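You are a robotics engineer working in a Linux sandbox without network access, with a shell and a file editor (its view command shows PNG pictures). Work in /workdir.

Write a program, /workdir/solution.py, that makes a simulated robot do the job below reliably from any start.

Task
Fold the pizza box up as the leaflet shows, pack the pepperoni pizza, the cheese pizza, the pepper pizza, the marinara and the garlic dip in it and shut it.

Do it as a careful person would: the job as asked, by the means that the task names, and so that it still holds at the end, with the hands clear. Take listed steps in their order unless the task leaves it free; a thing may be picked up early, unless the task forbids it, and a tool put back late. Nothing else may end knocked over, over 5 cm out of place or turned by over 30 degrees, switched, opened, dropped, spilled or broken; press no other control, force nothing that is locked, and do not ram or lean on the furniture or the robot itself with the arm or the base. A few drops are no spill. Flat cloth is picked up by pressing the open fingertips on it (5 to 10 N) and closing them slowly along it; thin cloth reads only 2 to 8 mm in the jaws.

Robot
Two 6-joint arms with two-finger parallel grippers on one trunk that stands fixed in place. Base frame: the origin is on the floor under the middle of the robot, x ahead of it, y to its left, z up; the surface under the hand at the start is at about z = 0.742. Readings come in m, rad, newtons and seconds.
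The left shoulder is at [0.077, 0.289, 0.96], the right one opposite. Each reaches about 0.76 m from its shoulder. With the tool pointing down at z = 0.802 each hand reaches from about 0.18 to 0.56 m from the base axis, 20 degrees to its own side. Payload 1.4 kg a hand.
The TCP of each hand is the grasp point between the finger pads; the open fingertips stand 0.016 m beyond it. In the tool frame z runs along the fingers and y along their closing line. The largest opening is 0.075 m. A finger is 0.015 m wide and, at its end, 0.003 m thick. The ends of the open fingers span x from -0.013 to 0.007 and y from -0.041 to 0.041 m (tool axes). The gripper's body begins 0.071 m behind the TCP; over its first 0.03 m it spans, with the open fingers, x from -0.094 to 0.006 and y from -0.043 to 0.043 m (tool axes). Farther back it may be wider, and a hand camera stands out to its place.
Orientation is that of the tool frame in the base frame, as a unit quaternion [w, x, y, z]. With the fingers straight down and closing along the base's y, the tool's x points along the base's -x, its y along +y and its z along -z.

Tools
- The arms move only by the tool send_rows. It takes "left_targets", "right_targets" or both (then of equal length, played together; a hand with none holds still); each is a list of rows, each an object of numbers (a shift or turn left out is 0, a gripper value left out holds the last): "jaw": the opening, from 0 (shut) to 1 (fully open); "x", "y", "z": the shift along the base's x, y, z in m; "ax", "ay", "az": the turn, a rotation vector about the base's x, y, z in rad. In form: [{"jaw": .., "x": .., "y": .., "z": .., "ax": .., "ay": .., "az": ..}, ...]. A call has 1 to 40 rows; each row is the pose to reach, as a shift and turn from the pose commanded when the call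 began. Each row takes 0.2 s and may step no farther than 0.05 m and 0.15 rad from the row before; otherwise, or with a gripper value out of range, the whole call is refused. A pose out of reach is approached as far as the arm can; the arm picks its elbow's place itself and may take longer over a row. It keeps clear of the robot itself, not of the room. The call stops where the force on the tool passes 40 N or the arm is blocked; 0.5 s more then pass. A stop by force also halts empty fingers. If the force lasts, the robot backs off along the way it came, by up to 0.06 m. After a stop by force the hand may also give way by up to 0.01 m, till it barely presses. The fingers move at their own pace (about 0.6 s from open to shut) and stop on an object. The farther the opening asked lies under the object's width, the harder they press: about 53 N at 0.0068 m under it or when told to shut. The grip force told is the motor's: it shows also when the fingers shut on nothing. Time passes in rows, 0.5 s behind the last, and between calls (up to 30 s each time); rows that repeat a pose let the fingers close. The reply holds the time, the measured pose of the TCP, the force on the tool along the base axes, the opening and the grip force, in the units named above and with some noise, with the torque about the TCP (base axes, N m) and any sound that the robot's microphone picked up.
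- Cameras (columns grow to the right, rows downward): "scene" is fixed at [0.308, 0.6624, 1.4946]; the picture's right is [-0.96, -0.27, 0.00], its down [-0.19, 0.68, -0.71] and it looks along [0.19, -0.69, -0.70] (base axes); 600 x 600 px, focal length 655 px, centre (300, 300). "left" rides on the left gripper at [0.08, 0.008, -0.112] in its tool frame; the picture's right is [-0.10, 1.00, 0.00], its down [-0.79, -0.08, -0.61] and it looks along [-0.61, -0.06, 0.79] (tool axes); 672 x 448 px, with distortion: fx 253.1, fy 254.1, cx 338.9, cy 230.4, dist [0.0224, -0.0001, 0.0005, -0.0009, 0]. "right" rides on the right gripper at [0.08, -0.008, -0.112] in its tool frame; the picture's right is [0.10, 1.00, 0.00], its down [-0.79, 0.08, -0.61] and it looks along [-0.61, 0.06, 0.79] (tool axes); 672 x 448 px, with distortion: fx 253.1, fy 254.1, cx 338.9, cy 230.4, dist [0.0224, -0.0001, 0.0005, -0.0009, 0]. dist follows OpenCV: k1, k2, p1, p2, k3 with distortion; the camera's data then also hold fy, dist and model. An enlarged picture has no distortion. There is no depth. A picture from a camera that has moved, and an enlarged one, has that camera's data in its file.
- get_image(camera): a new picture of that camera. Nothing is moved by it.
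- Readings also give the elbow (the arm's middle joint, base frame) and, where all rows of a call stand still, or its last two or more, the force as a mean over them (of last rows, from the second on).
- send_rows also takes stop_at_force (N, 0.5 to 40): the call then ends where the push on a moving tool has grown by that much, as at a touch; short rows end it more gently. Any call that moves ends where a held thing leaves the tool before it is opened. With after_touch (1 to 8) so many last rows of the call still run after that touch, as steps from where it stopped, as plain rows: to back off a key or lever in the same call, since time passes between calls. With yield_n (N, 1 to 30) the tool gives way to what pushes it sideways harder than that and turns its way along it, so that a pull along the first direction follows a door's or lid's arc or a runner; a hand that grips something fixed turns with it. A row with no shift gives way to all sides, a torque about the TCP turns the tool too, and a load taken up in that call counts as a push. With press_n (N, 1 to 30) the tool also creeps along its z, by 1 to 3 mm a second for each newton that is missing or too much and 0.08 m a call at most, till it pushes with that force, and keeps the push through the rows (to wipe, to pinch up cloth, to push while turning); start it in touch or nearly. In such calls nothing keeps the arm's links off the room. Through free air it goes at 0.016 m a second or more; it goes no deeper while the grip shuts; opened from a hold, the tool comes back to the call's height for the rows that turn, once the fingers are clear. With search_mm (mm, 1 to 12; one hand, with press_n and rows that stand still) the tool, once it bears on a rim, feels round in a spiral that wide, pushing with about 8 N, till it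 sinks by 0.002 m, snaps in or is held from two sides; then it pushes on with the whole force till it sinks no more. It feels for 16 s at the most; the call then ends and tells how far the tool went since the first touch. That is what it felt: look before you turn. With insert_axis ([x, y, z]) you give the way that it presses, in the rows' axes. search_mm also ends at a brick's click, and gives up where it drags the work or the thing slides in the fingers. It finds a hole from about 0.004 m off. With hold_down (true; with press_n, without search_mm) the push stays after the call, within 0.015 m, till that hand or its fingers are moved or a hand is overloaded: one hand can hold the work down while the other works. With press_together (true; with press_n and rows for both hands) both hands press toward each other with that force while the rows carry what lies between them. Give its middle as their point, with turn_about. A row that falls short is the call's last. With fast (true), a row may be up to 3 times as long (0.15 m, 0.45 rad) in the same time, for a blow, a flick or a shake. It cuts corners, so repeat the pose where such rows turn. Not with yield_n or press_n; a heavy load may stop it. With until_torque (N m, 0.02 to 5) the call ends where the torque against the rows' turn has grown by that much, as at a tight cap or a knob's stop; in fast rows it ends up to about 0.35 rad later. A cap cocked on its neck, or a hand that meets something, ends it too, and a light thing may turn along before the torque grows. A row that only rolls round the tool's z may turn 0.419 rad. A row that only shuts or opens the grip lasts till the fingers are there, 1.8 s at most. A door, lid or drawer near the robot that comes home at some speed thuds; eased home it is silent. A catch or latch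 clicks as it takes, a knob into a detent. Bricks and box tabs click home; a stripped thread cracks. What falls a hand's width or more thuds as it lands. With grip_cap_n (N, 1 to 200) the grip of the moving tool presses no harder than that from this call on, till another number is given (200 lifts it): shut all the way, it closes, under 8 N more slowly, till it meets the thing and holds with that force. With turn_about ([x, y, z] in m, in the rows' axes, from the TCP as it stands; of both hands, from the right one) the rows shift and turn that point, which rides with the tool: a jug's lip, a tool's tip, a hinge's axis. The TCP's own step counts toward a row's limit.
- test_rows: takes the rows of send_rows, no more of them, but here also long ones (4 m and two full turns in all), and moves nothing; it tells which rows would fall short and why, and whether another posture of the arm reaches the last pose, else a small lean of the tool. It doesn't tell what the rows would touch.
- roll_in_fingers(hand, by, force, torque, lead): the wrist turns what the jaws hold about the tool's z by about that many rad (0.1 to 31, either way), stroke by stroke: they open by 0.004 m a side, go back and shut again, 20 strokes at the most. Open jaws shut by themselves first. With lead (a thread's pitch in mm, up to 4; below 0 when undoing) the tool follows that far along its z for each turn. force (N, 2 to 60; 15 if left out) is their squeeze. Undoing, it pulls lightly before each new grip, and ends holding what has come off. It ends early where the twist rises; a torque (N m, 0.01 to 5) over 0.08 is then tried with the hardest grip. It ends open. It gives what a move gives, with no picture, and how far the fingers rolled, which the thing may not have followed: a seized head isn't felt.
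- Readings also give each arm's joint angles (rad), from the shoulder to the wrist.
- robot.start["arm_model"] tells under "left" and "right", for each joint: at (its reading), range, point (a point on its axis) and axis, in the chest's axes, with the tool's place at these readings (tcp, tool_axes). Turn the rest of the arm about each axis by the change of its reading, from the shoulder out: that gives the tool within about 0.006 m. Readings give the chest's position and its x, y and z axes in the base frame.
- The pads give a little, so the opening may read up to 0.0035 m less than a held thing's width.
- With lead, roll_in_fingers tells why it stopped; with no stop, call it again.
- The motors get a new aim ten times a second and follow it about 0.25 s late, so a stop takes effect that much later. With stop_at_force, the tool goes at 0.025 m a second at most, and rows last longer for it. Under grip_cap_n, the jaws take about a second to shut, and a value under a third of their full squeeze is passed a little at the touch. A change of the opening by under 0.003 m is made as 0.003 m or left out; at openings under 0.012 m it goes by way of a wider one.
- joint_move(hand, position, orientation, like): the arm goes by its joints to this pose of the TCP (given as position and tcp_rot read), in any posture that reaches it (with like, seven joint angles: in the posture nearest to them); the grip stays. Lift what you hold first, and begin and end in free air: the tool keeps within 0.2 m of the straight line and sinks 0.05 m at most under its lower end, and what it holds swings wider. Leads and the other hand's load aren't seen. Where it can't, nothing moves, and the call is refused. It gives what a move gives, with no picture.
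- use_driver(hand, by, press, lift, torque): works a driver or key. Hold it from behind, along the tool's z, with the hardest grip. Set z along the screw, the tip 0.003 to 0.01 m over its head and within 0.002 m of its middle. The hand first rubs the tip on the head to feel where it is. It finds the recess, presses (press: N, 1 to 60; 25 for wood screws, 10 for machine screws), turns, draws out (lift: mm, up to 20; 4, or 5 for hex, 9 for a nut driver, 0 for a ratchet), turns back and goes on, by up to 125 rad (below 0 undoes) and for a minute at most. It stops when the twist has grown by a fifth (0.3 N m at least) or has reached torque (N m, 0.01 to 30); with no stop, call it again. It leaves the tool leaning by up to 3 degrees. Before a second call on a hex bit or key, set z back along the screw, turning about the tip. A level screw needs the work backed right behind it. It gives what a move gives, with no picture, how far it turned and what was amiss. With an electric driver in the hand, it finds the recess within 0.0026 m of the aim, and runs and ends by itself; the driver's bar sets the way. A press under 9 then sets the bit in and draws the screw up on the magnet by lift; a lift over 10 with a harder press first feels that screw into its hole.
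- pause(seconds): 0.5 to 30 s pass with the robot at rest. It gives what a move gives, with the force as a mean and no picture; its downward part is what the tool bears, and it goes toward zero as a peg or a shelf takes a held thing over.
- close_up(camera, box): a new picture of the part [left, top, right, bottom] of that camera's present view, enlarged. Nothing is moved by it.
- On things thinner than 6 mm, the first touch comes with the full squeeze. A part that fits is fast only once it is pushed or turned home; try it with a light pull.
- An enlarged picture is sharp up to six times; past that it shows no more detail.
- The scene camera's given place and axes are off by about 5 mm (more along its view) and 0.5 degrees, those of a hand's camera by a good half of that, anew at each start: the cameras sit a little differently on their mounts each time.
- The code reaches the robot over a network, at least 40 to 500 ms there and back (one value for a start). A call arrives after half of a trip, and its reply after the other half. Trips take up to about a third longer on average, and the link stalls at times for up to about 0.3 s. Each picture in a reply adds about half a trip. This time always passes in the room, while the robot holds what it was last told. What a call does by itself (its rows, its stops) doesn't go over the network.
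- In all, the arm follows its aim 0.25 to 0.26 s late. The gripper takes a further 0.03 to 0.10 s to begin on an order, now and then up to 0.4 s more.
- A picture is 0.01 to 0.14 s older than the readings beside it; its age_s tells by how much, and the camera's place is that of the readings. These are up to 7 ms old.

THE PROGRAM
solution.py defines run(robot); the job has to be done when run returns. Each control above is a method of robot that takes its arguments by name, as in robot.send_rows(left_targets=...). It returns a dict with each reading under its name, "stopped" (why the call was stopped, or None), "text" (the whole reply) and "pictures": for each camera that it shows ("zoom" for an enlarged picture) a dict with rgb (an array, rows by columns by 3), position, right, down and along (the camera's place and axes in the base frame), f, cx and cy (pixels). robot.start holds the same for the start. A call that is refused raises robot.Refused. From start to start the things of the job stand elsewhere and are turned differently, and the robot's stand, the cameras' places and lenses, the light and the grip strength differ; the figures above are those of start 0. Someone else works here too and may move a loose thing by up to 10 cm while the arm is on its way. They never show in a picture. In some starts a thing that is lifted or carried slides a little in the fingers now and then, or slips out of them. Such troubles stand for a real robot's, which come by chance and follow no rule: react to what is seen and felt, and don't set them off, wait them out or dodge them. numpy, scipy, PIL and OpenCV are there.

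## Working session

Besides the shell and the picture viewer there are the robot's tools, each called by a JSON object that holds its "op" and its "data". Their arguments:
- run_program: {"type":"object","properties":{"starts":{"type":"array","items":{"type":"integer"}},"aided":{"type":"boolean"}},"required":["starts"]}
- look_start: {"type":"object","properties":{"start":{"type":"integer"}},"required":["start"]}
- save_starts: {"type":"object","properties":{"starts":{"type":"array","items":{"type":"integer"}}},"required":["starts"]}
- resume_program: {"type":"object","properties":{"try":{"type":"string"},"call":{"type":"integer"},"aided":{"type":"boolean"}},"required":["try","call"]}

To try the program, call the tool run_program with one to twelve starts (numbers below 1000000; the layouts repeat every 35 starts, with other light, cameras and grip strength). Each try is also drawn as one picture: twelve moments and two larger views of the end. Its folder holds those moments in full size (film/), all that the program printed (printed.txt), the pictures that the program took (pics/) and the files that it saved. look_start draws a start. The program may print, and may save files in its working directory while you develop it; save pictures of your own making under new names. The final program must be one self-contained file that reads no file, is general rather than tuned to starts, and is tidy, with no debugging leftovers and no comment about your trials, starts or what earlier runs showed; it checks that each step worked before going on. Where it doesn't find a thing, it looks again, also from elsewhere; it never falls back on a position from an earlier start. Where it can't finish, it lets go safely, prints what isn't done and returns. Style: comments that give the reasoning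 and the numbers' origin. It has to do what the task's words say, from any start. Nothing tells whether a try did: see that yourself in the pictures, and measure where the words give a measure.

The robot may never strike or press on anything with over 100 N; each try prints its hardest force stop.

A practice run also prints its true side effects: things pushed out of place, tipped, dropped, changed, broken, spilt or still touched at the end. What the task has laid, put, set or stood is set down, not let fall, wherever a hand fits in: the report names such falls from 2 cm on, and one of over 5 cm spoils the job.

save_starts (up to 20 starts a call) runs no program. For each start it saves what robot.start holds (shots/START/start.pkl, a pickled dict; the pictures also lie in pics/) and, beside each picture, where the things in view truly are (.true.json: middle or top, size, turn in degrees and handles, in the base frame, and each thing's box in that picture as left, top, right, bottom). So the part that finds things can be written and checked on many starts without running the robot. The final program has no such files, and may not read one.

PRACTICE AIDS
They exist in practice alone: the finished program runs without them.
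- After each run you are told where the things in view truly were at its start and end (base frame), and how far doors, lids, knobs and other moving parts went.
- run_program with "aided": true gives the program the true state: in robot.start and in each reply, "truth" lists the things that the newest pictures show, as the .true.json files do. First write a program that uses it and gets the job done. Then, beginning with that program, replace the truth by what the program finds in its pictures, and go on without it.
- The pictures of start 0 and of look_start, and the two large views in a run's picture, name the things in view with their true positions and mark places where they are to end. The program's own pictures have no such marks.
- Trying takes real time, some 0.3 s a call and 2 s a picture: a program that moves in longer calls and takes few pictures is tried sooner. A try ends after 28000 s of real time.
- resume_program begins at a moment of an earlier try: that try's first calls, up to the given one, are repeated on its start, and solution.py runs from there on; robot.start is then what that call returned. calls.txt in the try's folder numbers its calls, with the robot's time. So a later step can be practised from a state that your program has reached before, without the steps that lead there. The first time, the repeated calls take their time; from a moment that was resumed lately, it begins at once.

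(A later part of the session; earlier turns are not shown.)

```bash
cd /workdir; wc -l src/*
```

```text
    94 src/01_geom.py
   132 src/02_box.py
    61 src/03_arm.py
    89 src/04_solids.py
    75 src/05_view.py
   338 src/06_belief.py
    56 src/07_find.py
   454 src/08_motion.py
   259 src/09_fold.py
   170 src/10_front.py
   203 src/11_lid.py
   176 src/12_food.py
   164 src/13_pack.py
    85 src/14_main.py
   106 src/dev.py
  2462 total
```

```bash
cd /workdir; cat src/08_motion.py
```

```text
# ---------------------------------------------------------------------------------------------
# Moving. The joints are springs with friction, so the command has to lead the wanted path by
# the friction's dead band, and a push is made by leading it farther still.
# ---------------------------------------------------------------------------------------------

OPEN = 75.0
DOWN = np.diag([-1.0, 1.0, -1.0])    # fingers down, closing along y, camera toward the robot
DEAD_BAND = np.radians([0.26, 0.62, 0.56, 0.37, 0.3, 0.41])    # lag of each joint in free moves
STIFFNESS = np.array([80.0, 80, 80, 10, 10, 10])               # N m per rad
LONGEST_LEAD = np.radians(21)    # a joint that lags by 30 degrees counts as blocked
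OTHER = {"left": "right", "right": "left"}
# Spots of the blank where one hand may pin it to the table while the other one works.
ON_BASE = mirrored([(-25, 35), (5, 30), (20, 35), (30, 35), (28, 18)])
ANYWHERE = mirrored([(-150, 70), (-105, 75), (0, 30), (105, 70), (170, 105), (235, 105)])

# One pose on a path: the tool's true pose, the opening, the fingertips' push (N) and twist (N m),
# whether the jaws squeeze what holds them that far apart, the crease angles that differ by then,
# and the corners of what is carried, in the tool frame.
NO_PUSH = np.zeros(6)
Step = namedtuple("Step", "tool gap push squeeze folds load", defaults=[NO_PUSH, False, {}, np.zeros((0, 3))])


def fingers_at(frame, point, rotation=np.eye(3), gap=0.0, push=(0, 0, 0), **more):
    """The step that has the middle of the fingertips at a point of a frame, turned from straight down."""
    return Step(frame @ pose(point, rotation @ DOWN) @ pose(-TIP), gap, np.r_[frame[:3, :3] @ push, 0, 0, 0], **more)


def leaning(bearing, lean):
    """The turn that swings the fingertips from straight down toward a bearing."""
    return rz(bearing) @ ry(-lean) @ rz(-bearing)


def drawn_back(step, distance):
    return step._replace(tool=step.tool @ pose((0, 0, -distance)), push=NO_PUSH)


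def raised(step, height):
    return step._replace(tool=pose((0, 0, height)) @ step.tool, push=NO_PUSH)


def bearing_on(step, point, force):
    """The step with a push and twist that amount to this force at a point of what is held."""
    return step._replace(push=np.r_[force, np.cross(point - apply(step.tool, TIP), force) / 1000])


def blend(first, last, share):
    return last._replace(tool=between(first.tool, last.tool, share), gap=first.gap + share * (last.gap - first.gap),
                         push=first.push + share * (last.push - first.push))


def rows_between(first, last, speed):
    """How many rows of 0.2 s it takes; a radian counts as 200 mm and a newton as 2 mm."""
    way = max(np.linalg.norm(last.tool[:3, 3] - first.tool[:3, 3]), abs(last.gap - first.gap) / 2,
              200 * np.linalg.norm(rotvec(last.tool[:3, :3] @ first.tool[:3, :3].T)),
              2 * np.linalg.norm(last.push - first.push))
    return max(1, int(np.ceil(way / min(0.2 * speed, 28))))


class Trouble(Exception):
    """A step of the job didn't work."""


class Arm:
    """Turns paths of the true tool into the rows of one hand."""

    def __init__(self, hand, belief):
        self.hand, self.belief, self.chain = hand, belief, belief.chains[hand]
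        self.step = Step(belief.tool(hand), belief.gap(hand))
        self.take_over()

    def take_over(self):
        """Go on from where the arm is."""
        self.command = read_pose(self.belief.reading, self.hand)
        self.joints = self.belief.joints(self.hand)
        self.heading = np.zeros(6)    # from -1 to 1: the way that each joint last went
        self.step = self.step._replace(tool=self.belief.tool(self.hand), push=NO_PUSH)

    def aimed(self):
        """The present step, with the tool where the newest calibration puts it."""
        return self.step._replace(tool=self.belief.tool_at(self.hand, self.joints), folds={})

    def advance(self, step):
        """The pose to command for the next step."""
        joints = self.belief.joints_for(self.hand, step.tool)
        self.heading = np.clip(self.heading + (joints - self.joints) / np.radians(0.15), -1, 1)
        self.joints, self.step = joints, step
        tool, points, axes = self.chain.forward(joints)
        torque = np.cross(axes, apply(tool, TIP) - points) @ step.push[:3] / 1000 + axes @ step.push[3:]
        lead = torque / STIFFNESS
        lead /= max(1, np.abs(lead).max() / LONGEST_LEAD)
        return self.chain.forward(self.chain.within(joints + self.heading * DEAD_BAND + lead))[0]

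    def error(self):
        """From the joints to where they should be."""
        return self.joints - self.belief.joints(self.hand)

    def amend(self, share):
        """The robot doesn't tell its command, and changes it where a row falls short: infer it from the error."""
        self.command = self.chain.forward(self.chain.solve(self.command) - share * self.error())[0]

    def lag(self):
        """From the fingertips to where they should be."""
        return apply(self.step.tool, TIP) - apply(self.belief.tool(self.hand), TIP)

    def push_for(self, shift):
        """The push that bends the arm by this much at the fingertips."""
        tool, points, axes = self.chain.forward(self.joints)
        levers = np.cross(axes, apply(tool, TIP) - points)
        return np.linalg.solve(levers.T / STIFFNESS @ levers / 1000 + 0.5 * np.eye(3), shift)

    def rows(self, steps):
        origin, rows = self.command, []
        for step in steps:
            target = self.advance(step)
            size = max(np.linalg.norm(target[:3, 3] - self.command[:3, 3]) / 49,    # a row's limits
                       np.linalg.norm(rotvec(target[:3, :3] @ self.command[:3, :3].T)) / 0.148)
            self.command = between(self.command, target, 1 / max(size, 1))
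            values = np.r_[(self.command[:3, 3] - origin[:3, 3]) / 1000, rotvec(self.command[:3, :3] @ origin[:3, :3].T),
                           0 if step.squeeze else np.clip(step.gap / OPEN, 0, 1)]
            rows.append(dict(zip(("x", "y", "z", "ax", "ay", "az", "jaw"), values.tolist())))
        return rows


class Planner:
    """Rates the paths of one hand by the room that they leave."""

    # The robot refuses to bring a hand nearer to its trunk than this.
    TRUNK = staticmethod(distance_to([(np.eye(4), block((-200, -450, 0), (168, 450, 868)))]
                                     + [(pose((60, y, 0)), block((-85, -85, 0), (85, 85, 1020))) for y in (300, -300)]))

    def __init__(self, cell, hand, touching=(), other_joints=(None,)):
        self.belief, self.hand, self.chain = cell.belief, hand, cell.belief.chains[hand]
        self.other = distance_to([part for joints in other_joints for part in self.belief.arm_solids(OTHER[hand], joints)])
        self.clutter = distance_to(cell.clutter(any(name in FOOD for name in touching)))
        self.things = cell.tall_things + [(place, solid(FOOD[name].corners)) for name, place in cell.food.items() if name not in touching]
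        self.things += [(self.belief.box, block((-200, -200, 0), (300, 200, 215)))] * cell.lost    # its lid may stand anywhere
        self.apart = np.array([name not in touching for name in PANELS])
        self.boxes, self.postures = {}, {}

    def joints(self, step):
        key = step.tool.tobytes()
        if key not in self.postures:
            self.postures[key] = self.belief.joints_for(self.hand, step.tool)
        return self.postures[key]

    def card(self, folds):
        """The distance to the panels and other things that are not to be touched, and the points of the panels' edges."""
        key = tuple((name, np.asarray(value).tobytes()) for name, value in folds.items())
        if key not in self.boxes:
            solids = itertools.compress(zip(self.belief.panels(folds).values(), PANEL_SOLIDS), self.apart)
            self.boxes[key] = distance_to([*solids, *self.things]), self.belief.edges(folds)[self.apart[EDGE_PANEL]]
        return self.boxes[key]

    def cost(self, step, wanted=5.0):
        """0 where there is room on all sides; it grows with the square of what is lacking."""
        joints = self.joints(step)
        local = hand_points(step.gap)
        points = apply(step.tool, local)
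        _, _, elbow, wrist, motor, _ = self.chain.forward(joints)[1]
        links = np.r_[np.linspace(elbow, wrist, 6), [motor]]
        robot = min(self.TRUNK(points), self.TRUNK(links) - 45, self.other(points) - 15, self.other(links) - 60)
        to_panels, edges = self.card(step.folds)
        card = min(to_panels(np.r_[points, apply(step.tool, step.load)]), to_panels(links) - 38, distance_to(hand_solids(step.tool, step.gap))(edges))
        table = points[local[:, 2] < -10, 2].min() - self.belief["box"][2]
        shortfalls = (wanted - card, wanted - table, (15 - robot) / 5, 3 * (2 - robot), (wanted - self.clutter(points)) / 4)
        return np.sum(np.maximum(shortfalls, 0) ** 2)

    def rating(self, dislike, make, wanted, gather):
        """Ever sharper lower bounds of a path's cost: the joints' room comes first, as it is quickly told."""
        steps, room, worst = sum(make(), []), np.inf, 0
        for step in (steps[0], *steps[:0:-1]):
            room = min(room, self.chain.room(self.joints(step)))
            cost = dislike + max(8 - room, 0) ** 2 / 4 if room > 1.5 else np.inf
            yield cost
        for step in steps:
            worst = gather((worst, self.cost(step, wanted)))
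            yield cost + worst

    def best(self, options, wanted=5.0, gather=max, limit=np.inf):
        """Of (dislike, function that makes a path's parts), the least sum of dislike and cost, and that function."""
        queue = sorted((dislike, number, make, self.rating(dislike, make, wanted, gather))
                       for number, (dislike, make) in enumerate(options))
        while queue and queue[0][0] < limit:
            bound, number, make, rating = heapq.heappop(queue)
            higher = next((cost for cost in rating if cost > bound), None)
            if higher is None:
                return bound, make
            heapq.heappush(queue, (higher, number, make, rating))
        return np.inf, None


def just(*parts):
    """The function that makes a path of these parts."""
    return lambda: parts


class Cell:
    """The robot with what it knows of the table."""

    TABLE_GUESS = 742.0    # from the task; the true height is found by the cameras
    TOO_TIGHT = 100.0      # the cost of a path that cuts 5 mm into the card

    def __init__(self, robot):
        self.robot = robot
        self.belief = Belief(robot.start, {hand: Chain(robot.start, hand) for hand in HANDS})
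        self.belief.state[self.belief.part["box"][:3]] = 380, 0, self.TABLE_GUESS    # the middle of the arms' reach
        self.arms = {hand: Arm(hand, self.belief) for hand in HANDS}
        self.scene = View("scene", robot.start["pictures"]["scene"])
        self.clicks, self.last_moved, self.lost = 0, None, False
        self.lane = None    # the blank's first pose: the strip of table along it is known to be clear
        self.tall_things = []
        self.loose, self.packed = {}, {}    # where food last lay outside the box, and where it lies in the box's frame

    def clutter(self, among_food):
        """Beside the lane lie other things, none taller than the box's walls."""
        sides = ((165, -5 if among_food else 30), (-655, 50))
        return [(self.lane, block((-300, y, -50), (500, y + 500, height))) for y, height in sides]

    @property
    def food(self):
        return {**self.loose, **{name: self.belief.box @ place for name, place in self.packed.items()}}

    def put_food(self, name, place):
        inside = inverse(self.belief.box) @ place
        if np.all(np.abs(inside[:3, 3]) < (HALF_X, HALF_Y, 30)):
            self.packed[name] = inside
        else:
            self.loose[name] = place
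            self.packed.pop(name, None)

    def call(self, control, **arguments):
        reply = self.belief.reading = getattr(self.robot, control)(**arguments)
        self.clicks += " ".join(re.findall(r"heard:.*", reply["text"])).count("click")
        return reply

    def move(self, hand, steps, speed=120, rest=0, **options):
        """Take a hand through a list of steps at about this speed (mm/s), then rest so many rows."""
        arm, fine, self.last_moved = self.arms[hand], [], hand
        for first, last in zip([arm.aimed(), *steps], steps):
            count = rows_between(first, last, speed)
            fine += [blend(first, last, (row + 1) / count) for row in range(count)]
        fine += fine[-1:] * rest
        if min(arm.chain.room(self.belief.joints_for(hand, step.tool)) for step in fine) < -3:
            raise Trouble(f"a path is out of the {hand} arm's reach")
        while fine:
            rows = arm.rows(fine[:40])
            reply = self.call("send_rows", **{hand + "_targets": rows}, **options)
            done = len(rows)
            if reply["stopped"]:
                arm.take_over()
                row = re.search(r"row (\d+)", reply["stopped"])
                # Card that turns between the jaws lets them close, which the robot takes for a loss.
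                if not (row and "left the tool" in reply["stopped"]):
                    raise Trouble(reply["stopped"])
                done = max(1, int(row[1]))
            elif f"row {done}:" in reply["text"]:
                arm.amend(1)
            fine = fine[done:]

    def settle(self, hand, steps, speed=60):
        """Go to each of these steps in free air as exactly as the joints' friction allows."""
        arm = self.arms[hand]
        for step in steps:
            self.move(hand, [step], speed, rest=1)
            for _ in range(4):
                askew = rotvec(step.tool[:3, :3] @ self.belief.tool(hand)[:3, :3].T)
                if np.linalg.norm(arm.lag()) < 2.5 and np.linalg.norm(askew) < np.radians(0.7):
                    break
                arm.amend(0.6)
                self.move(hand, [step], rest=1)

    def work(self, hand, steps, stride=6, most=12, **options):
        """Go through steps against an unknown resistance, adding the push that the lag calls for."""
        arm, extra = self.arms[hand], np.zeros(6)
        for first, last in zip([arm.aimed(), *steps], steps):
            count = int(np.ceil(np.linalg.norm(last.tool[:3, 3] - first.tool[:3, 3]) / stride + 0.1))
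            for row in range(count):
                step = blend(first, last, (row + 1) / count)
                for _ in range(3):
                    self.move(hand, [step._replace(push=step.push + extra)], speed=50, **options)
                    extra[:3] += 0.7 * arm.push_for(arm.lag())
                    extra *= most / max(np.linalg.norm(extra), most)
                    if np.linalg.norm(arm.lag()) < 4:
                        break
            show(self,hand,f'work {arm.step.push[:3]}')    # DEV

    def go(self, hand, goal):
        """Take a hand through free air, along its joints, leaning the arm back as far as is needed."""
        arm, belief = self.arms[hand], self.belief
        first, last = arm.chain.within(arm.joints, 0.03, 27), belief.joints_for(hand, goal.tool)

        def way(lift, spread):
            swerve = np.radians([-spread, -lift, 0, 0, 0, 0])
            corners = [first, first + swerve * (0, 1, 1, 1, 1, 1), (first + last) / 2 + swerve,
                       last + swerve * (0, 1, 1, 1, 1, 1), last]
            path = [joints for a, b in zip(corners, corners[1:])
                    for joints in np.linspace(a, b, 1 + int(np.ceil(np.linalg.norm((b - a) * (2, 2, 2, 1, 1, 1)) / 0.1)))[1:]]
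            return [[goal._replace(tool=belief.tool_at(hand, joints), folds={}) for joints in path[:-1]] + [goal]]

        options = [(0.1 * (lift + spread), partial(way, lift, spread)) for lift in (0, 6, 12, 20, 30, 42) for spread in (0, 20)]
        _, make = Planner(self, hand).best(options, wanted=15, gather=sum)
        if make is None:
            raise Trouble(f"the {hand} arm finds no way")
        self.move(hand, make()[0][::-3][::-1], rest=1)
        arm.amend(1 if np.abs(arm.error()).max() > np.radians(1) else 0.3)

    def parking(self, hand):
        side = 1 if hand == "left" else -1
        return fingers_at(np.eye(4), (330, side * 380, self.TABLE_GUESS + 170), ry(-15), gap=40)

    def lift_off(self, hand):
        step = self.arms[hand].aimed()
        self.move(hand, [raised(step, 0), raised(step, 65)], speed=70)

    def park(self, hand):
        step, goal = self.arms[hand].aimed(), self.parking(hand)
        if step.push.any():    # it holds the box for the other hand, which came last and goes first
            self.park(OTHER[hand])
            self.lift_off(hand)
        if np.linalg.norm(step.tool[:3, 3] - goal.tool[:3, 3]) > 40:
            self.go(hand, goal)

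    def let_go(self, height=120):
        """After trouble, hands below this height ease off, open up and back away, the holding one last."""
        for hand in sorted(HANDS, key=lambda hand: hand != self.last_moved):
            self.arms[hand].take_over()
            step = self.arms[hand].aimed()
            if apply(step.tool, TIP)[2] < self.belief["box"][2] + height:
                step = step._replace(gap=min(self.belief.gap(hand) + 25 * step.squeeze, OPEN), squeeze=False)
                with contextlib.suppress(Trouble):
                    self.move(hand, [step, drawn_back(step, 60)], speed=50)

    def hold_path(self, spot, bearing, lean, heading, work):
        """Shut fingers pin this spot of the box to the table, while the other hand takes the steps of its work."""
        step = fingers_at(self.belief.box, spot, rz(bearing) @ ry(-lean) @ rz(heading), push=(0, 0, -20))
        height = apply(self.belief.box, spot)[2] + CARD / 2 - apply(step.tool, hand_points(0))[:, 2].min()
        step = step._replace(tool=raised(step, height).tool)
        return [raised(step, 65)], [raised(step, 0), step], [step._replace(folds=other.folds) for other in work]

    def choose_hold(self, hand, spots, parts, limit):
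        """The cost and the best way to pin the box down, clear of the other hand's path."""
        belief, work = self.belief, [step for part in parts for step in part[::-4]]
        frames = panel_poses(belief.angles)
        level = [name for name, frame in frames.items()
                 if np.abs(apply(frame, [(x, y, 0) for x, y in PANELS[name][3]])[:, 2]).max() < 6]
        spots = [apply(frames[name], (*spot, 0)) for spot in spots for name in level if outside(name, np.array(spot)) < 0]
        options = [(lean / 20, partial(self.hold_path, spot, bearing, lean, heading, work)) for spot, bearing, lean, heading
                   in itertools.product(spots, range(-150, 151, 30), (15, 30, 45, 58), range(-180, 180, 45))]
        planner = Planner(self, hand, level, [belief.joints_for(OTHER[hand], step.tool) for step in work])
        return planner.best(options, 10, limit=limit)

    def choose(self, options, touching=(), hands=HANDS, held=(), limit=TOO_TIGHT):
        """The cost, hand and path that are best, the other hand being parked or holding the box down.

        The options are in one list for both hands or in a list for each.
        """
        best = np.inf, None, None, None
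        for hand in hands:
            parked = self.belief.joints_for(OTHER[hand], self.parking(OTHER[hand]).tool)
            cost, make = Planner(self, hand, touching, [parked]).best(options[hand] if hand in options else options, limit=limit)
            more, hold = self.choose_hold(OTHER[hand], held, make(), limit - cost) if held and make else (0, None)
            if cost + more < limit:
                limit, best = cost + more, (cost + more, hand, make, hold)
        return best

    def reach_for(self, options, touching=(), hands=HANDS, held=()):
        """Go to the start of the best path and look. Gives the hand and the function that makes the path."""
        unmoved = False
        for _ in range(4):
            cost, hand, make, hold = self.choose(options, touching, hands, held)
            if make is None:
                raise Trouble("no arm can get there")
            note('chose',hand,f'{cost:.1f}',make.func.__name__,brief(make.args[1:]),hold and hold.args[0])    # DEV
            place, other = self.belief["box"][:2], OTHER[hand]
            self.park(hand if hold else other)
            there = not hold or self.arrive(other, hold()[0][0], place, unmoved)
            if hold and there:
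                self.move(other, hold()[1], speed=50)
            if there and self.arrive(hand, make()[0][0], place, unmoved):
                return hand, make
            self.belief.box_may_slide(8)
            self.inspect(hand)
            unmoved = np.linalg.norm(self.belief["box"][:2] - place) < 8
        raise Trouble("the box doesn't stay in its place")

    def arrive(self, hand, step, place, if_unseen):
        """Go to a step near the box, and tell whether the box is still in its place."""
        self.go(hand, step)
        self.belief.box_may_slide(2)
        if not self.belief.see_box(self.picture(hand), 0.6):
            return if_unseen
        return np.linalg.norm(self.belief["box"][:2] - place) < 8

    def check_pinch(self, hand):
        if not 1 < self.belief.gap(hand) < 9:
            raise Trouble(f"the {hand} hand has missed the card")

    def wait(self, seconds):
        while seconds > 0:
            self.call("pause", seconds=float(np.clip(seconds, 0.5, 30)))
            seconds -= 30

    def picture(self, camera):
        return View(camera, self.robot.get_image(camera=camera)["pictures"][camera])

    def close_up(self, point, radius):
        """The scene camera's enlarged picture of a ball round a point."""
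        scene = self.scene
        local = apply(inverse(scene.stated), point)
        half = min(scene.focal[0] * radius / local[2], scene.size[0] / 2)
        middle = np.clip(scene.project(local), half, scene.size - half)
        box = [int(value) for value in (*(middle - half), *(middle + half))]
        return View("scene", self.robot.close_up(camera="scene", box=box)["pictures"]["zoom"])

    def view_of(self, hand, point, distance, heading):
        """A hand camera's picture of a point, from as steeply above as the arm allows."""
        # The point is to show in the half of the picture that the gripper leaves free.
        camera, sight, options = (80, 0, -112), ry(-24)[:, 2], []
        distances = (distance, distance + 50, distance + 100) if self.lost else (distance,)
        for twist, bearing, lean, distance in itertools.product(range(-90, 91, 30), range(-180, 180, 45), (5, 18, 32, 48), distances):
            rotation = leaning(bearing, lean) @ rz(twist) @ DOWN
            step = Step(pose(point - rotation @ (distance * sight + camera), rotation), OPEN)
            options.append((6 * np.arccos(-rotation[2] @ sight) + abs(twist - heading) / 20, just([step])))
        _, make = Planner(self, hand).best(options, wanted=20)
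        if make is None:
            raise Trouble(f"the {hand} hand finds no place to look from")
        self.go(hand, make()[0][0])
        return self.picture(hand)

    def inspect(self, hand):
        """Look at the box from one place after another, till all its creases are known."""
        belief = self.belief
        self.park(OTHER[hand])
        for _ in range(2):
            seen = False
            for heading in (90, 0, -60, 40):
                points = belief.edges({})
                view = self.view_of(hand, (points.min(0) + points.max(0)) / 2, 290, heading)
                seen |= belief.see_box(view) or not seen and find_box(belief, view)
                self.lost = not seen
                if seen and not belief.vague():
                    break
            if seen:
                return
            self.park(hand)
            find_box(belief, self.picture("scene"))
        raise Trouble("the box isn't to be found")

    def tip(self, hand, finger=0):
        """Where a fingertip is in the box's frame."""
        tip = TIP + (0, finger * self.belief.gap(hand) / 2, 0)
        return apply(inverse(self.belief.box) @ self.belief.tool(hand), tip)
```

```bash
cd /workdir; cat src/09_fold.py src/14_main.py
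```

```text
# ---------------------------------------------------------------------------------------------
# Moving the box about by a side wall. The wrists bend little, so each part of the job needs the
# box at its own distance.
# ---------------------------------------------------------------------------------------------

Grip = namedtuple("Grip", "along radius slant flip depth skew")


def pinch_step(belief, name, grip, folds, skew=0.0, spare=0.0):
    """The hand on a panel, with the creases at these angles.

    The fingers cross the panel's edge at (along, radius) of its crease's frame and reach that
    depth over it, slanted in its plane from square to the crease. With a skew the panel stands
    across the jaws: its edge on the outer pad, and the inner fingertip on its face.
    """
    frame = (belief.panel(name, folds) @ crease_frame(name, grip.along)
             @ pose((0, grip.radius, -CARD / 2), rx(skew - 90) @ ry(grip.slant)))
    gap = grip.depth * cos(grip.slant) * np.tan(np.radians(skew)) + CARD / cos(skew)
    return fingers_at(frame, (0, -gap / 2, -grip.depth), rz(grip.flip), min(gap + spare, OPEN),
                      squeeze=not spare, folds=folds)


def spaced(first, last, spacing=15):
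    return np.linspace(first, last, 2 + int(abs(last - first) / spacing))


def carry_path(belief, wall, grip, stages):
    """Hold the box by a wall and take it through these poses and crease angles."""
    around = pinch_step(belief, wall, grip, {}, spare=20)
    held = [pinch_step(belief, wall, grip, stage) for stage in [{}, *stages]]
    free = pinch_step(belief, wall, grip, stages[-1], spare=20)
    return [drawn_back(around, grip.depth + 20), around], held, [free, drawn_back(free, grip.depth + 20)]


def take_wall(cell, options):
    """Pinch a side wall. Gives the hand and the rest of the best of these carrying paths."""
    hand, make = cell.reach_for(options, touching=HANDS)
    near, held, leave = make()
    cell.move(hand, near, speed=60)
    cell.move(hand, held[:1], rest=4, grip_cap_n=50)
    cell.check_pinch(hand)
    return hand, held[1:], leave


def slide_path(belief, wall, grip, goal):
    return carry_path(belief, wall, grip, [{"box": between(belief.box, goal, share)} for share in (0.5, 1)])


def slide_options(belief, goal):
    """The hand grips toward the back, where the middle of the box's weight lies."""
    return [(abs(along - 40) / 30 + abs(slant) / 15, partial(slide_path, belief, wall, Grip(s * along, WALL, slant, flip, 23, 0), goal))
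            for (wall, s), along, slant, flip in itertools.product(zip(HANDS, (1, -1)), (0, -35, 35), (0, -15, 15, -30, 30), (0, 180))
            if belief[wall] > 60]


def slide_box(cell, goal):
    hand, held, leave = take_wall(cell, slide_options(cell.belief, goal))
    cell.move(hand, held, speed=80)
    cell.work(hand, held[-1:], most=4)
    cell.move(hand, leave, speed=80)
    cell.belief.put_box(goal)
    cell.belief.box_may_slide(6)
    cell.inspect(hand)


def in_lane(cell, x, yaw=None, left=0):
    """A pose of the box on its first line or to the left of it, with its middle this far ahead of the robot."""
    place = cell.lane @ pose(((x - cell.lane[0, 3]) / cell.lane[0, 0], left, 0))
    return pose((*place[:2, 3], cell.belief["box"][2]), place[:3, :3] if yaw is None else rz(yaw))


def make_room(cell, places, rate, leeway=40):
    """Slide the box to the place that a task rates best. The first is preferred, and so is staying within its leeway."""
    belief, here = cell.belief, cell.belief.box
    least, best = np.inf, here
    for place in [here, *places]:
        cost = 10 * np.linalg.norm(place[:2, 3] - places[0][:2, 3]) / leeway + 10 * (place is not here)
        if cost < least:
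            belief.put_box(place)
            cost += rate(limit=min(least - cost, cell.TOO_TIGHT))[0]
            belief.put_box(here)
        if cost < least and place is not here:
            cost += cell.choose(slide_options(belief, place), HANDS)[0]
        if cost < least:
            least, best = cost, place
    if best is not here:
        slide_box(cell, best)


def approach(cell, distance, leeway, *task, **more):
    """Bring the box to about this distance, or to wherever a task has room, and reach for it."""
    places = [in_lane(cell, distance + share * leeway) for share in (0, -0.5, 0.5, -1, 1, 1.5)]
    make_room(cell, places, partial(cell.choose, *task, **more), leeway)
    return cell.reach_for(*task, **more)


# ---------------------------------------------------------------------------------------------
# Folding. A crease takes about 0.15 N m. Pushed with a fingertip, that bends the soft arm by
# centimetres; turned in a pinch, by a degree. So flaps are pinched wherever the wrist allows.
# ---------------------------------------------------------------------------------------------

KEPT = 0.6       # the share of a bend that a crease keeps ...
SETTING = 30     # ... when it has been held for so many seconds
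FARTHEST = 155   # a crease bends no farther
ENOUGH_TO_PINCH = 23    # a flatter flap gives the jaws too little lever to stand it up


def prise_path(belief, name, tilt, along, lean, flip, dip):
    """One fingertip pins the blank, the other pad catches a flap's edge, and the hand tips over.

    The outer tip first dips to the table, which is a card's thickness or 2.3 degrees lower. Card slips at
    0.4 of its load, so the arm pushes inward to share the squeeze between the pinning tip and the table.
    """
    frame, width = belief.box @ crease_frame(name, along), width_of(name)
    gap, spare, force = OPEN - 1, 5, 28
    pin = np.array([0, spare + width - gap, CARD / 2 + 5.5 * sin(abs(lean))])

    def step(angle, span, down=0, inward=0):
        step = fingers_at(frame, pin + rx(angle) @ (0, span / 2, 0), rx(angle) @ ry(lean) @ rz(flip), span)
        return bearing_on(step, apply(frame, pin + (0, 12 * (angle < 0), 0)), frame[:3, :3] @ (0, -inward, -down))

    def gripping(angle, inward):
        span = -pin[1] * cos(angle) + np.sqrt(width ** 2 - (pin[1] * sin(angle)) ** 2)
        return step(angle, span, force, inward)._replace(gap=span - 18)

    over, free = step(-dip, gap), step(tilt, gap)
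    lift = [gripping(share * tilt, 6.5 - 2 * share) for share in (0, 0.5, 1)]
    return ([raised(over, 25), raised(over, 8)], [over, step(-dip, gap, force)], [gripping(-dip, 8.5)], lift,
            [step(tilt, gap, force), free, raised(free, 25)])


def prise(cell, name, places, distance, dip):
    """Bend a flap that lies flat far enough for a finger to get at its edge. Each stroke gains on the last."""
    belief = cell.belief
    options = [(abs(along) / 30 + abs(lean), partial(prise_path, belief, name, 27, along, lean, flip, dip))
               for along, lean, flip in itertools.product(places, (0, -12, 12), (0, 180))]
    hand, make = approach(cell, *distance, options, touching=(name, PANELS[name][0]))
    near, down, catch, lift, leave = make()
    cell.settle(hand, near[1:])
    for stroke in range(2):
        cell.move(hand, down[stroke:], speed=50)
        cell.move(hand, catch, rest=2, grip_cap_n=19)
        cell.move(hand, lift, speed=70)
        cell.wait(SETTING)
        show(cell,hand,'lifted')    # DEV
        cell.move(hand, leave[:1], speed=20, rest=2)
    cell.move(hand, leave[1:], speed=80)
    belief.box_may_slide(8)
    belief.assume(name, 28, 10)
    cell.inspect(hand)


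def fold_path(belief, name, grip, farthest, others, weight_at=None):
    """Turn a panel in a pinch while other creases go to their angles, and keep a point of the box pressed down."""
    first, final = belief[name], KEPT * farthest

    def step(angle, share, skew=0.0):
        folds = {other: belief[other] + share * (goal - belief[other]) for other, goal in others.items()}
        step = pinch_step(belief, name, grip, {**folds, name: angle}, skew)
        return step if weight_at is None or skew else bearing_on(step, apply(belief.box, weight_at), (0, 0, -4))

    around = pinch_step(belief, name, grip, {}, grip.skew, 18 + 10 * sin(grip.slant) ** 2)
    shut = pinch_step(belief, name, grip, {}, grip.skew)
    upright = [step(first + grip.skew - skew, 0, skew) for skew in spaced(grip.skew, 0)[1:]]
    angles = spaced(first + grip.skew, farthest)[1:]
    over = [step(angle, number / len(angles)) for number, angle in enumerate(angles, 1)]
    last = max(final, first + grip.skew)
    back = [step(angle, 1) for angle in spaced(farthest, last)[1:]]
    free = pinch_step(belief, name, grip, {**others, name: final}, last - final, 30)
    return ([drawn_back(around, grip.depth + 20), around], [shut] + upright, over,
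            back + [raised(back[-1], 0), free, drawn_back(free, grip.depth + 20)])


def fold(cell, name, hand, make, grip_force):
    """Pinch a flap, bend it beyond its place and hold it while the crease sets."""
    belief = cell.belief
    near, upright, over, leave = make()
    cell.settle(hand, near)
    cell.move(hand, upright[:1], rest=2, grip_cap_n=25)
    cell.move(hand, upright[1:], speed=50, rest=2)
    cell.check_pinch(hand)
    cell.move(hand, over, speed=90, grip_cap_n=grip_force)
    show(cell,hand,'over')    # DEV
    cell.wait(SETTING)
    cell.move(hand, leave, speed=90)
    belief.box_may_slide(6)
    for crease, angle in leave[-1].folds.items():
        belief.assume(crease, angle, 10 if carries(name, crease) or crease in belief.row_of(name) else 3)
    cell.inspect(hand)


def fold_flap(cell, name, farthest, attempt):
    """Fold a side wall or one of the lid's flaps, which has to lie well within reach for that."""
    belief, width = cell.belief, width_of(name)
    ends = far_edge(name)[:, 0]
    places = np.unique(np.clip((0, -25, 25, -50, 50), ends.min() + 6, ends.max() - 6))
    distance = (400, 80) if name in HANDS else (252, 20)
    if belief[name] < ENOUGH_TO_PINCH:
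        # The wrist's true tilt is uncertain by a degree, so each attempt tries another.
        prise(cell, name, places, distance, (3.3 if name == "lip" else 4.1) + (0, -0.9, 0.9)[attempt % 3])
    if belief[name] < ENOUGH_TO_PINCH:
        return
    ears = {ear: -22 for ear in CREASES if PANELS[ear][0] == name}    # they meet the blank and bend back
    options = []
    for along, slant, flip, lean, less, short in itertools.product(
            places, (0, -12, 12, -20, 20, -28, 28), (0, 180), (0, 8, -8, 16), (0, 3, 6), (0, 6)):
        depth = max(min(width * sin(belief[name]) - 2, 20) - less, 10)
        grip = Grip(along, width, slant, flip, depth, max(0, 90 - lean - belief[name]))
        if grip.skew <= 90 - ENOUGH_TO_PINCH:
            options.append((abs(along) / 30 + abs(slant) / 8 + abs(lean) / 8 + less + 2 * short,
                            partial(fold_path, belief, name, grip, farthest - short, ears)))
    fold(cell, name, *approach(cell, *distance, options, [name]), 40)


def fold_ear(cell, name, farthest, attempt):
    """Turn an ear in by its upper edge; where the wrist can't turn that far, a part of the way."""
    belief, wall = cell.belief, PANELS[name][0]
    up = np.sign(crease_frame(name)[1, 0] * crease_frame(name)[1, 3])    # the way along the crease to the top edge
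    options = [(abs(slant) / 8 + less / 3 + (radius - 40) / 4 + skew / 3,
                partial(fold_path, belief, name, Grip(up * 22, radius, up * 90 + slant, flip, depth, skew),
                        min(farthest + 3 * attempt, FARTHEST + 3) - less, {wall: 88}, crease_frame(wall)[:3, 3]))
               for (radius, depth), slant, flip, skew, less
               in itertools.product(((40, 23), (49, 21)), (0, -15, 15), (0, 180), (0, 12, 22), (0, 8, 25, 45, 60, 75, 88))
               if KEPT * (farthest - less) > belief[name] + 12 or less == 0]
    fold(cell, name, *approach(cell, 400, 60, options, [name], held=ANYWHERE), 45)


def tipped(box, crease, angle):
    """The box's pose when it is tipped over one of the base's creases."""
    frame = crease_frame(crease)
    return box @ about(frame[:3, 3], -np.radians(angle) * frame[:3, 0])


def tip_path(belief, wall, grip, crease, farthest):
    first, final = belief[crease], 0.5 * farthest
    stages = [{"box": tipped(belief.box, crease, angle), crease: max(angle, first)} for angle in spaced(0, farthest)[1:]]
    stages += [{"box": tipped(belief.box, crease, angle), crease: max(angle, final)} for angle in spaced(farthest, 0)[1:]]
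    return carry_path(belief, wall, grip, stages)


def tip_box(cell, crease, farthest, distance, hold):
    """Tip the box by a side wall, so that the table bends the panels beyond a crease."""
    belief = cell.belief
    options = [(abs(along) / 30 + abs(slant) / 15 + less,
                partial(tip_path, belief, wall, Grip(along, WALL, slant, flip, 28, 0), crease, farthest - less))
               for wall, along, slant, flip, less in itertools.product(HANDS, (0, -35, 35), (0, -15, 15, -30, 30, -48, 48), (0, 180), (0, 10, 20))]
    make_room(cell, [in_lane(cell, distance + more) for more in (0, -30, 30)], partial(cell.choose, options, HANDS))
    hand, held, leave = take_wall(cell, options)
    cell.move(hand, held[:len(held) // 2], speed=80)
    show(cell,hand,'tipped');snap(cell,r=250)    # DEV
    cell.wait(hold)
    cell.move(hand, held[len(held) // 2:] + leave, speed=80)
    belief.box_may_slide(8)
    for name in belief.row_of(crease):
        belief.loosen(name, 3)
    belief.assume(crease, leave[-1].folds[crease], 10)
    cell.inspect(hand)


# ---------------------------------------------------------------------------------------------
# The job. Every step ends with a look at the box, and is repeated till that shows it done.
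# ---------------------------------------------------------------------------------------------

def survey(cell):
    """Find the blank, and by it the errors of both arms and all cameras."""
    belief = cell.belief
    find_box(belief, cell.scene)
    for hand in HANDS:
        belief.see_fingertips(View(hand, cell.robot.start["pictures"][hand]))
    for hand, s in zip(HANDS, (1, -1)):
        cell.lane = belief.box
        cell.inspect(hand)
        for point, heading in (((-40, s * 80, 0), s * 30), ((90, s * 70, 0), -s * 30), ((60, -s * 70, 0), -s * 60)):
            view = cell.view_of(hand, apply(belief.box, point), 200, heading)
            belief.see_fingertips(view)
            belief.see_box(view)
    cell.lane = belief.box
    survey_food(cell)


def lift_lid(cell, attempt):
    if cell.belief["back"] + cell.belief["lid"] < 22:
        tip_box(cell, "back", 60, 340, SETTING)
    raise_lid(cell)


# A step is done when its measure is good; after a second attempt, fair will do.
Job = namedtuple("Job", "text action measure good fair")


def jobs(cell):
    belief = cell.belief

    def angle(*names):
        return lambda: sum(belief[name] for name in names)

    # The ears must pass under the rolled front wall, and the lid's side flaps inside the walls.
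    for side in HANDS:
        yield Job(f"fold the {side} side up", partial(fold_flap, cell, side, FARTHEST), angle(side), 82, 76)
    for ear in ("left front ear", "right front ear"):
        yield Job(f"fold the {ear} in", partial(fold_ear, cell, ear, 138), angle(ear), 70, 62)
    for ear in ("right back ear", "left back ear"):
        yield Job(f"fold the {ear} in", partial(fold_ear, cell, ear, 152), angle(ear), 86, 84)
    yield Job("roll the front wall over and lock it", partial(fold_front, cell), lambda: bool(belief.locked), True, True)
    for side in HANDS:
        yield Job(f"fold the lid's {side} flap", partial(fold_flap, cell, side + " flap", FARTHEST), angle(side + " flap"), 86, 82)
    # The lip is left springy: its pressure on the inner wall is what keeps the lid shut.
    yield Job("fold the lid's front flap", partial(fold_flap, cell, "lip", 112), angle("lip"), 58, 50)
    yield Job("raise the back wall and the lid", partial(lift_lid, cell), angle("back", "lid"), 37, 33)
    for name in WAYS_IN:
        yield Job(f"pack the {name}", partial(pack, cell, name), partial(room_round, cell, name), -2, -10)
    yield Job("shut the lid", partial(shut_lid, cell), angle("back", "lid"), 175, 171)


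def insist(cell, job):
    for attempt in range(5):
        try:
            job.action(attempt)
        except (Trouble, cell.robot.Refused) as trouble:
            print(f"Trouble when trying to {job.text}: {trouble}")
            note('TROUBLE',job.text,trouble)    # DEV
            cell.let_go()
            cell.belief.box_may_slide(12)
            cell.inspect(cell.last_moved)
        note(f'JOB {job.text} #{attempt} -> {job.measure():.0f}')    # DEV
        if job.measure() >= (job.fair if attempt else job.good):
            return
    raise Trouble("five attempts have failed")


def run(robot):
    cell = Cell(robot)
    left_to_do = list(jobs(cell))
    try:
        survey(cell)
        while left_to_do:
            insist(cell, left_to_do[0])
            del left_to_do[0]
    except (Trouble, robot.Refused) as trouble:
        print(f"Stopped: {trouble}. Not done: {'; '.join(job.text for job in left_to_do)}.")
        cell.let_go()
    for hand in HANDS:
        with contextlib.suppress(Trouble, robot.Refused):
            cell.park(hand)
```

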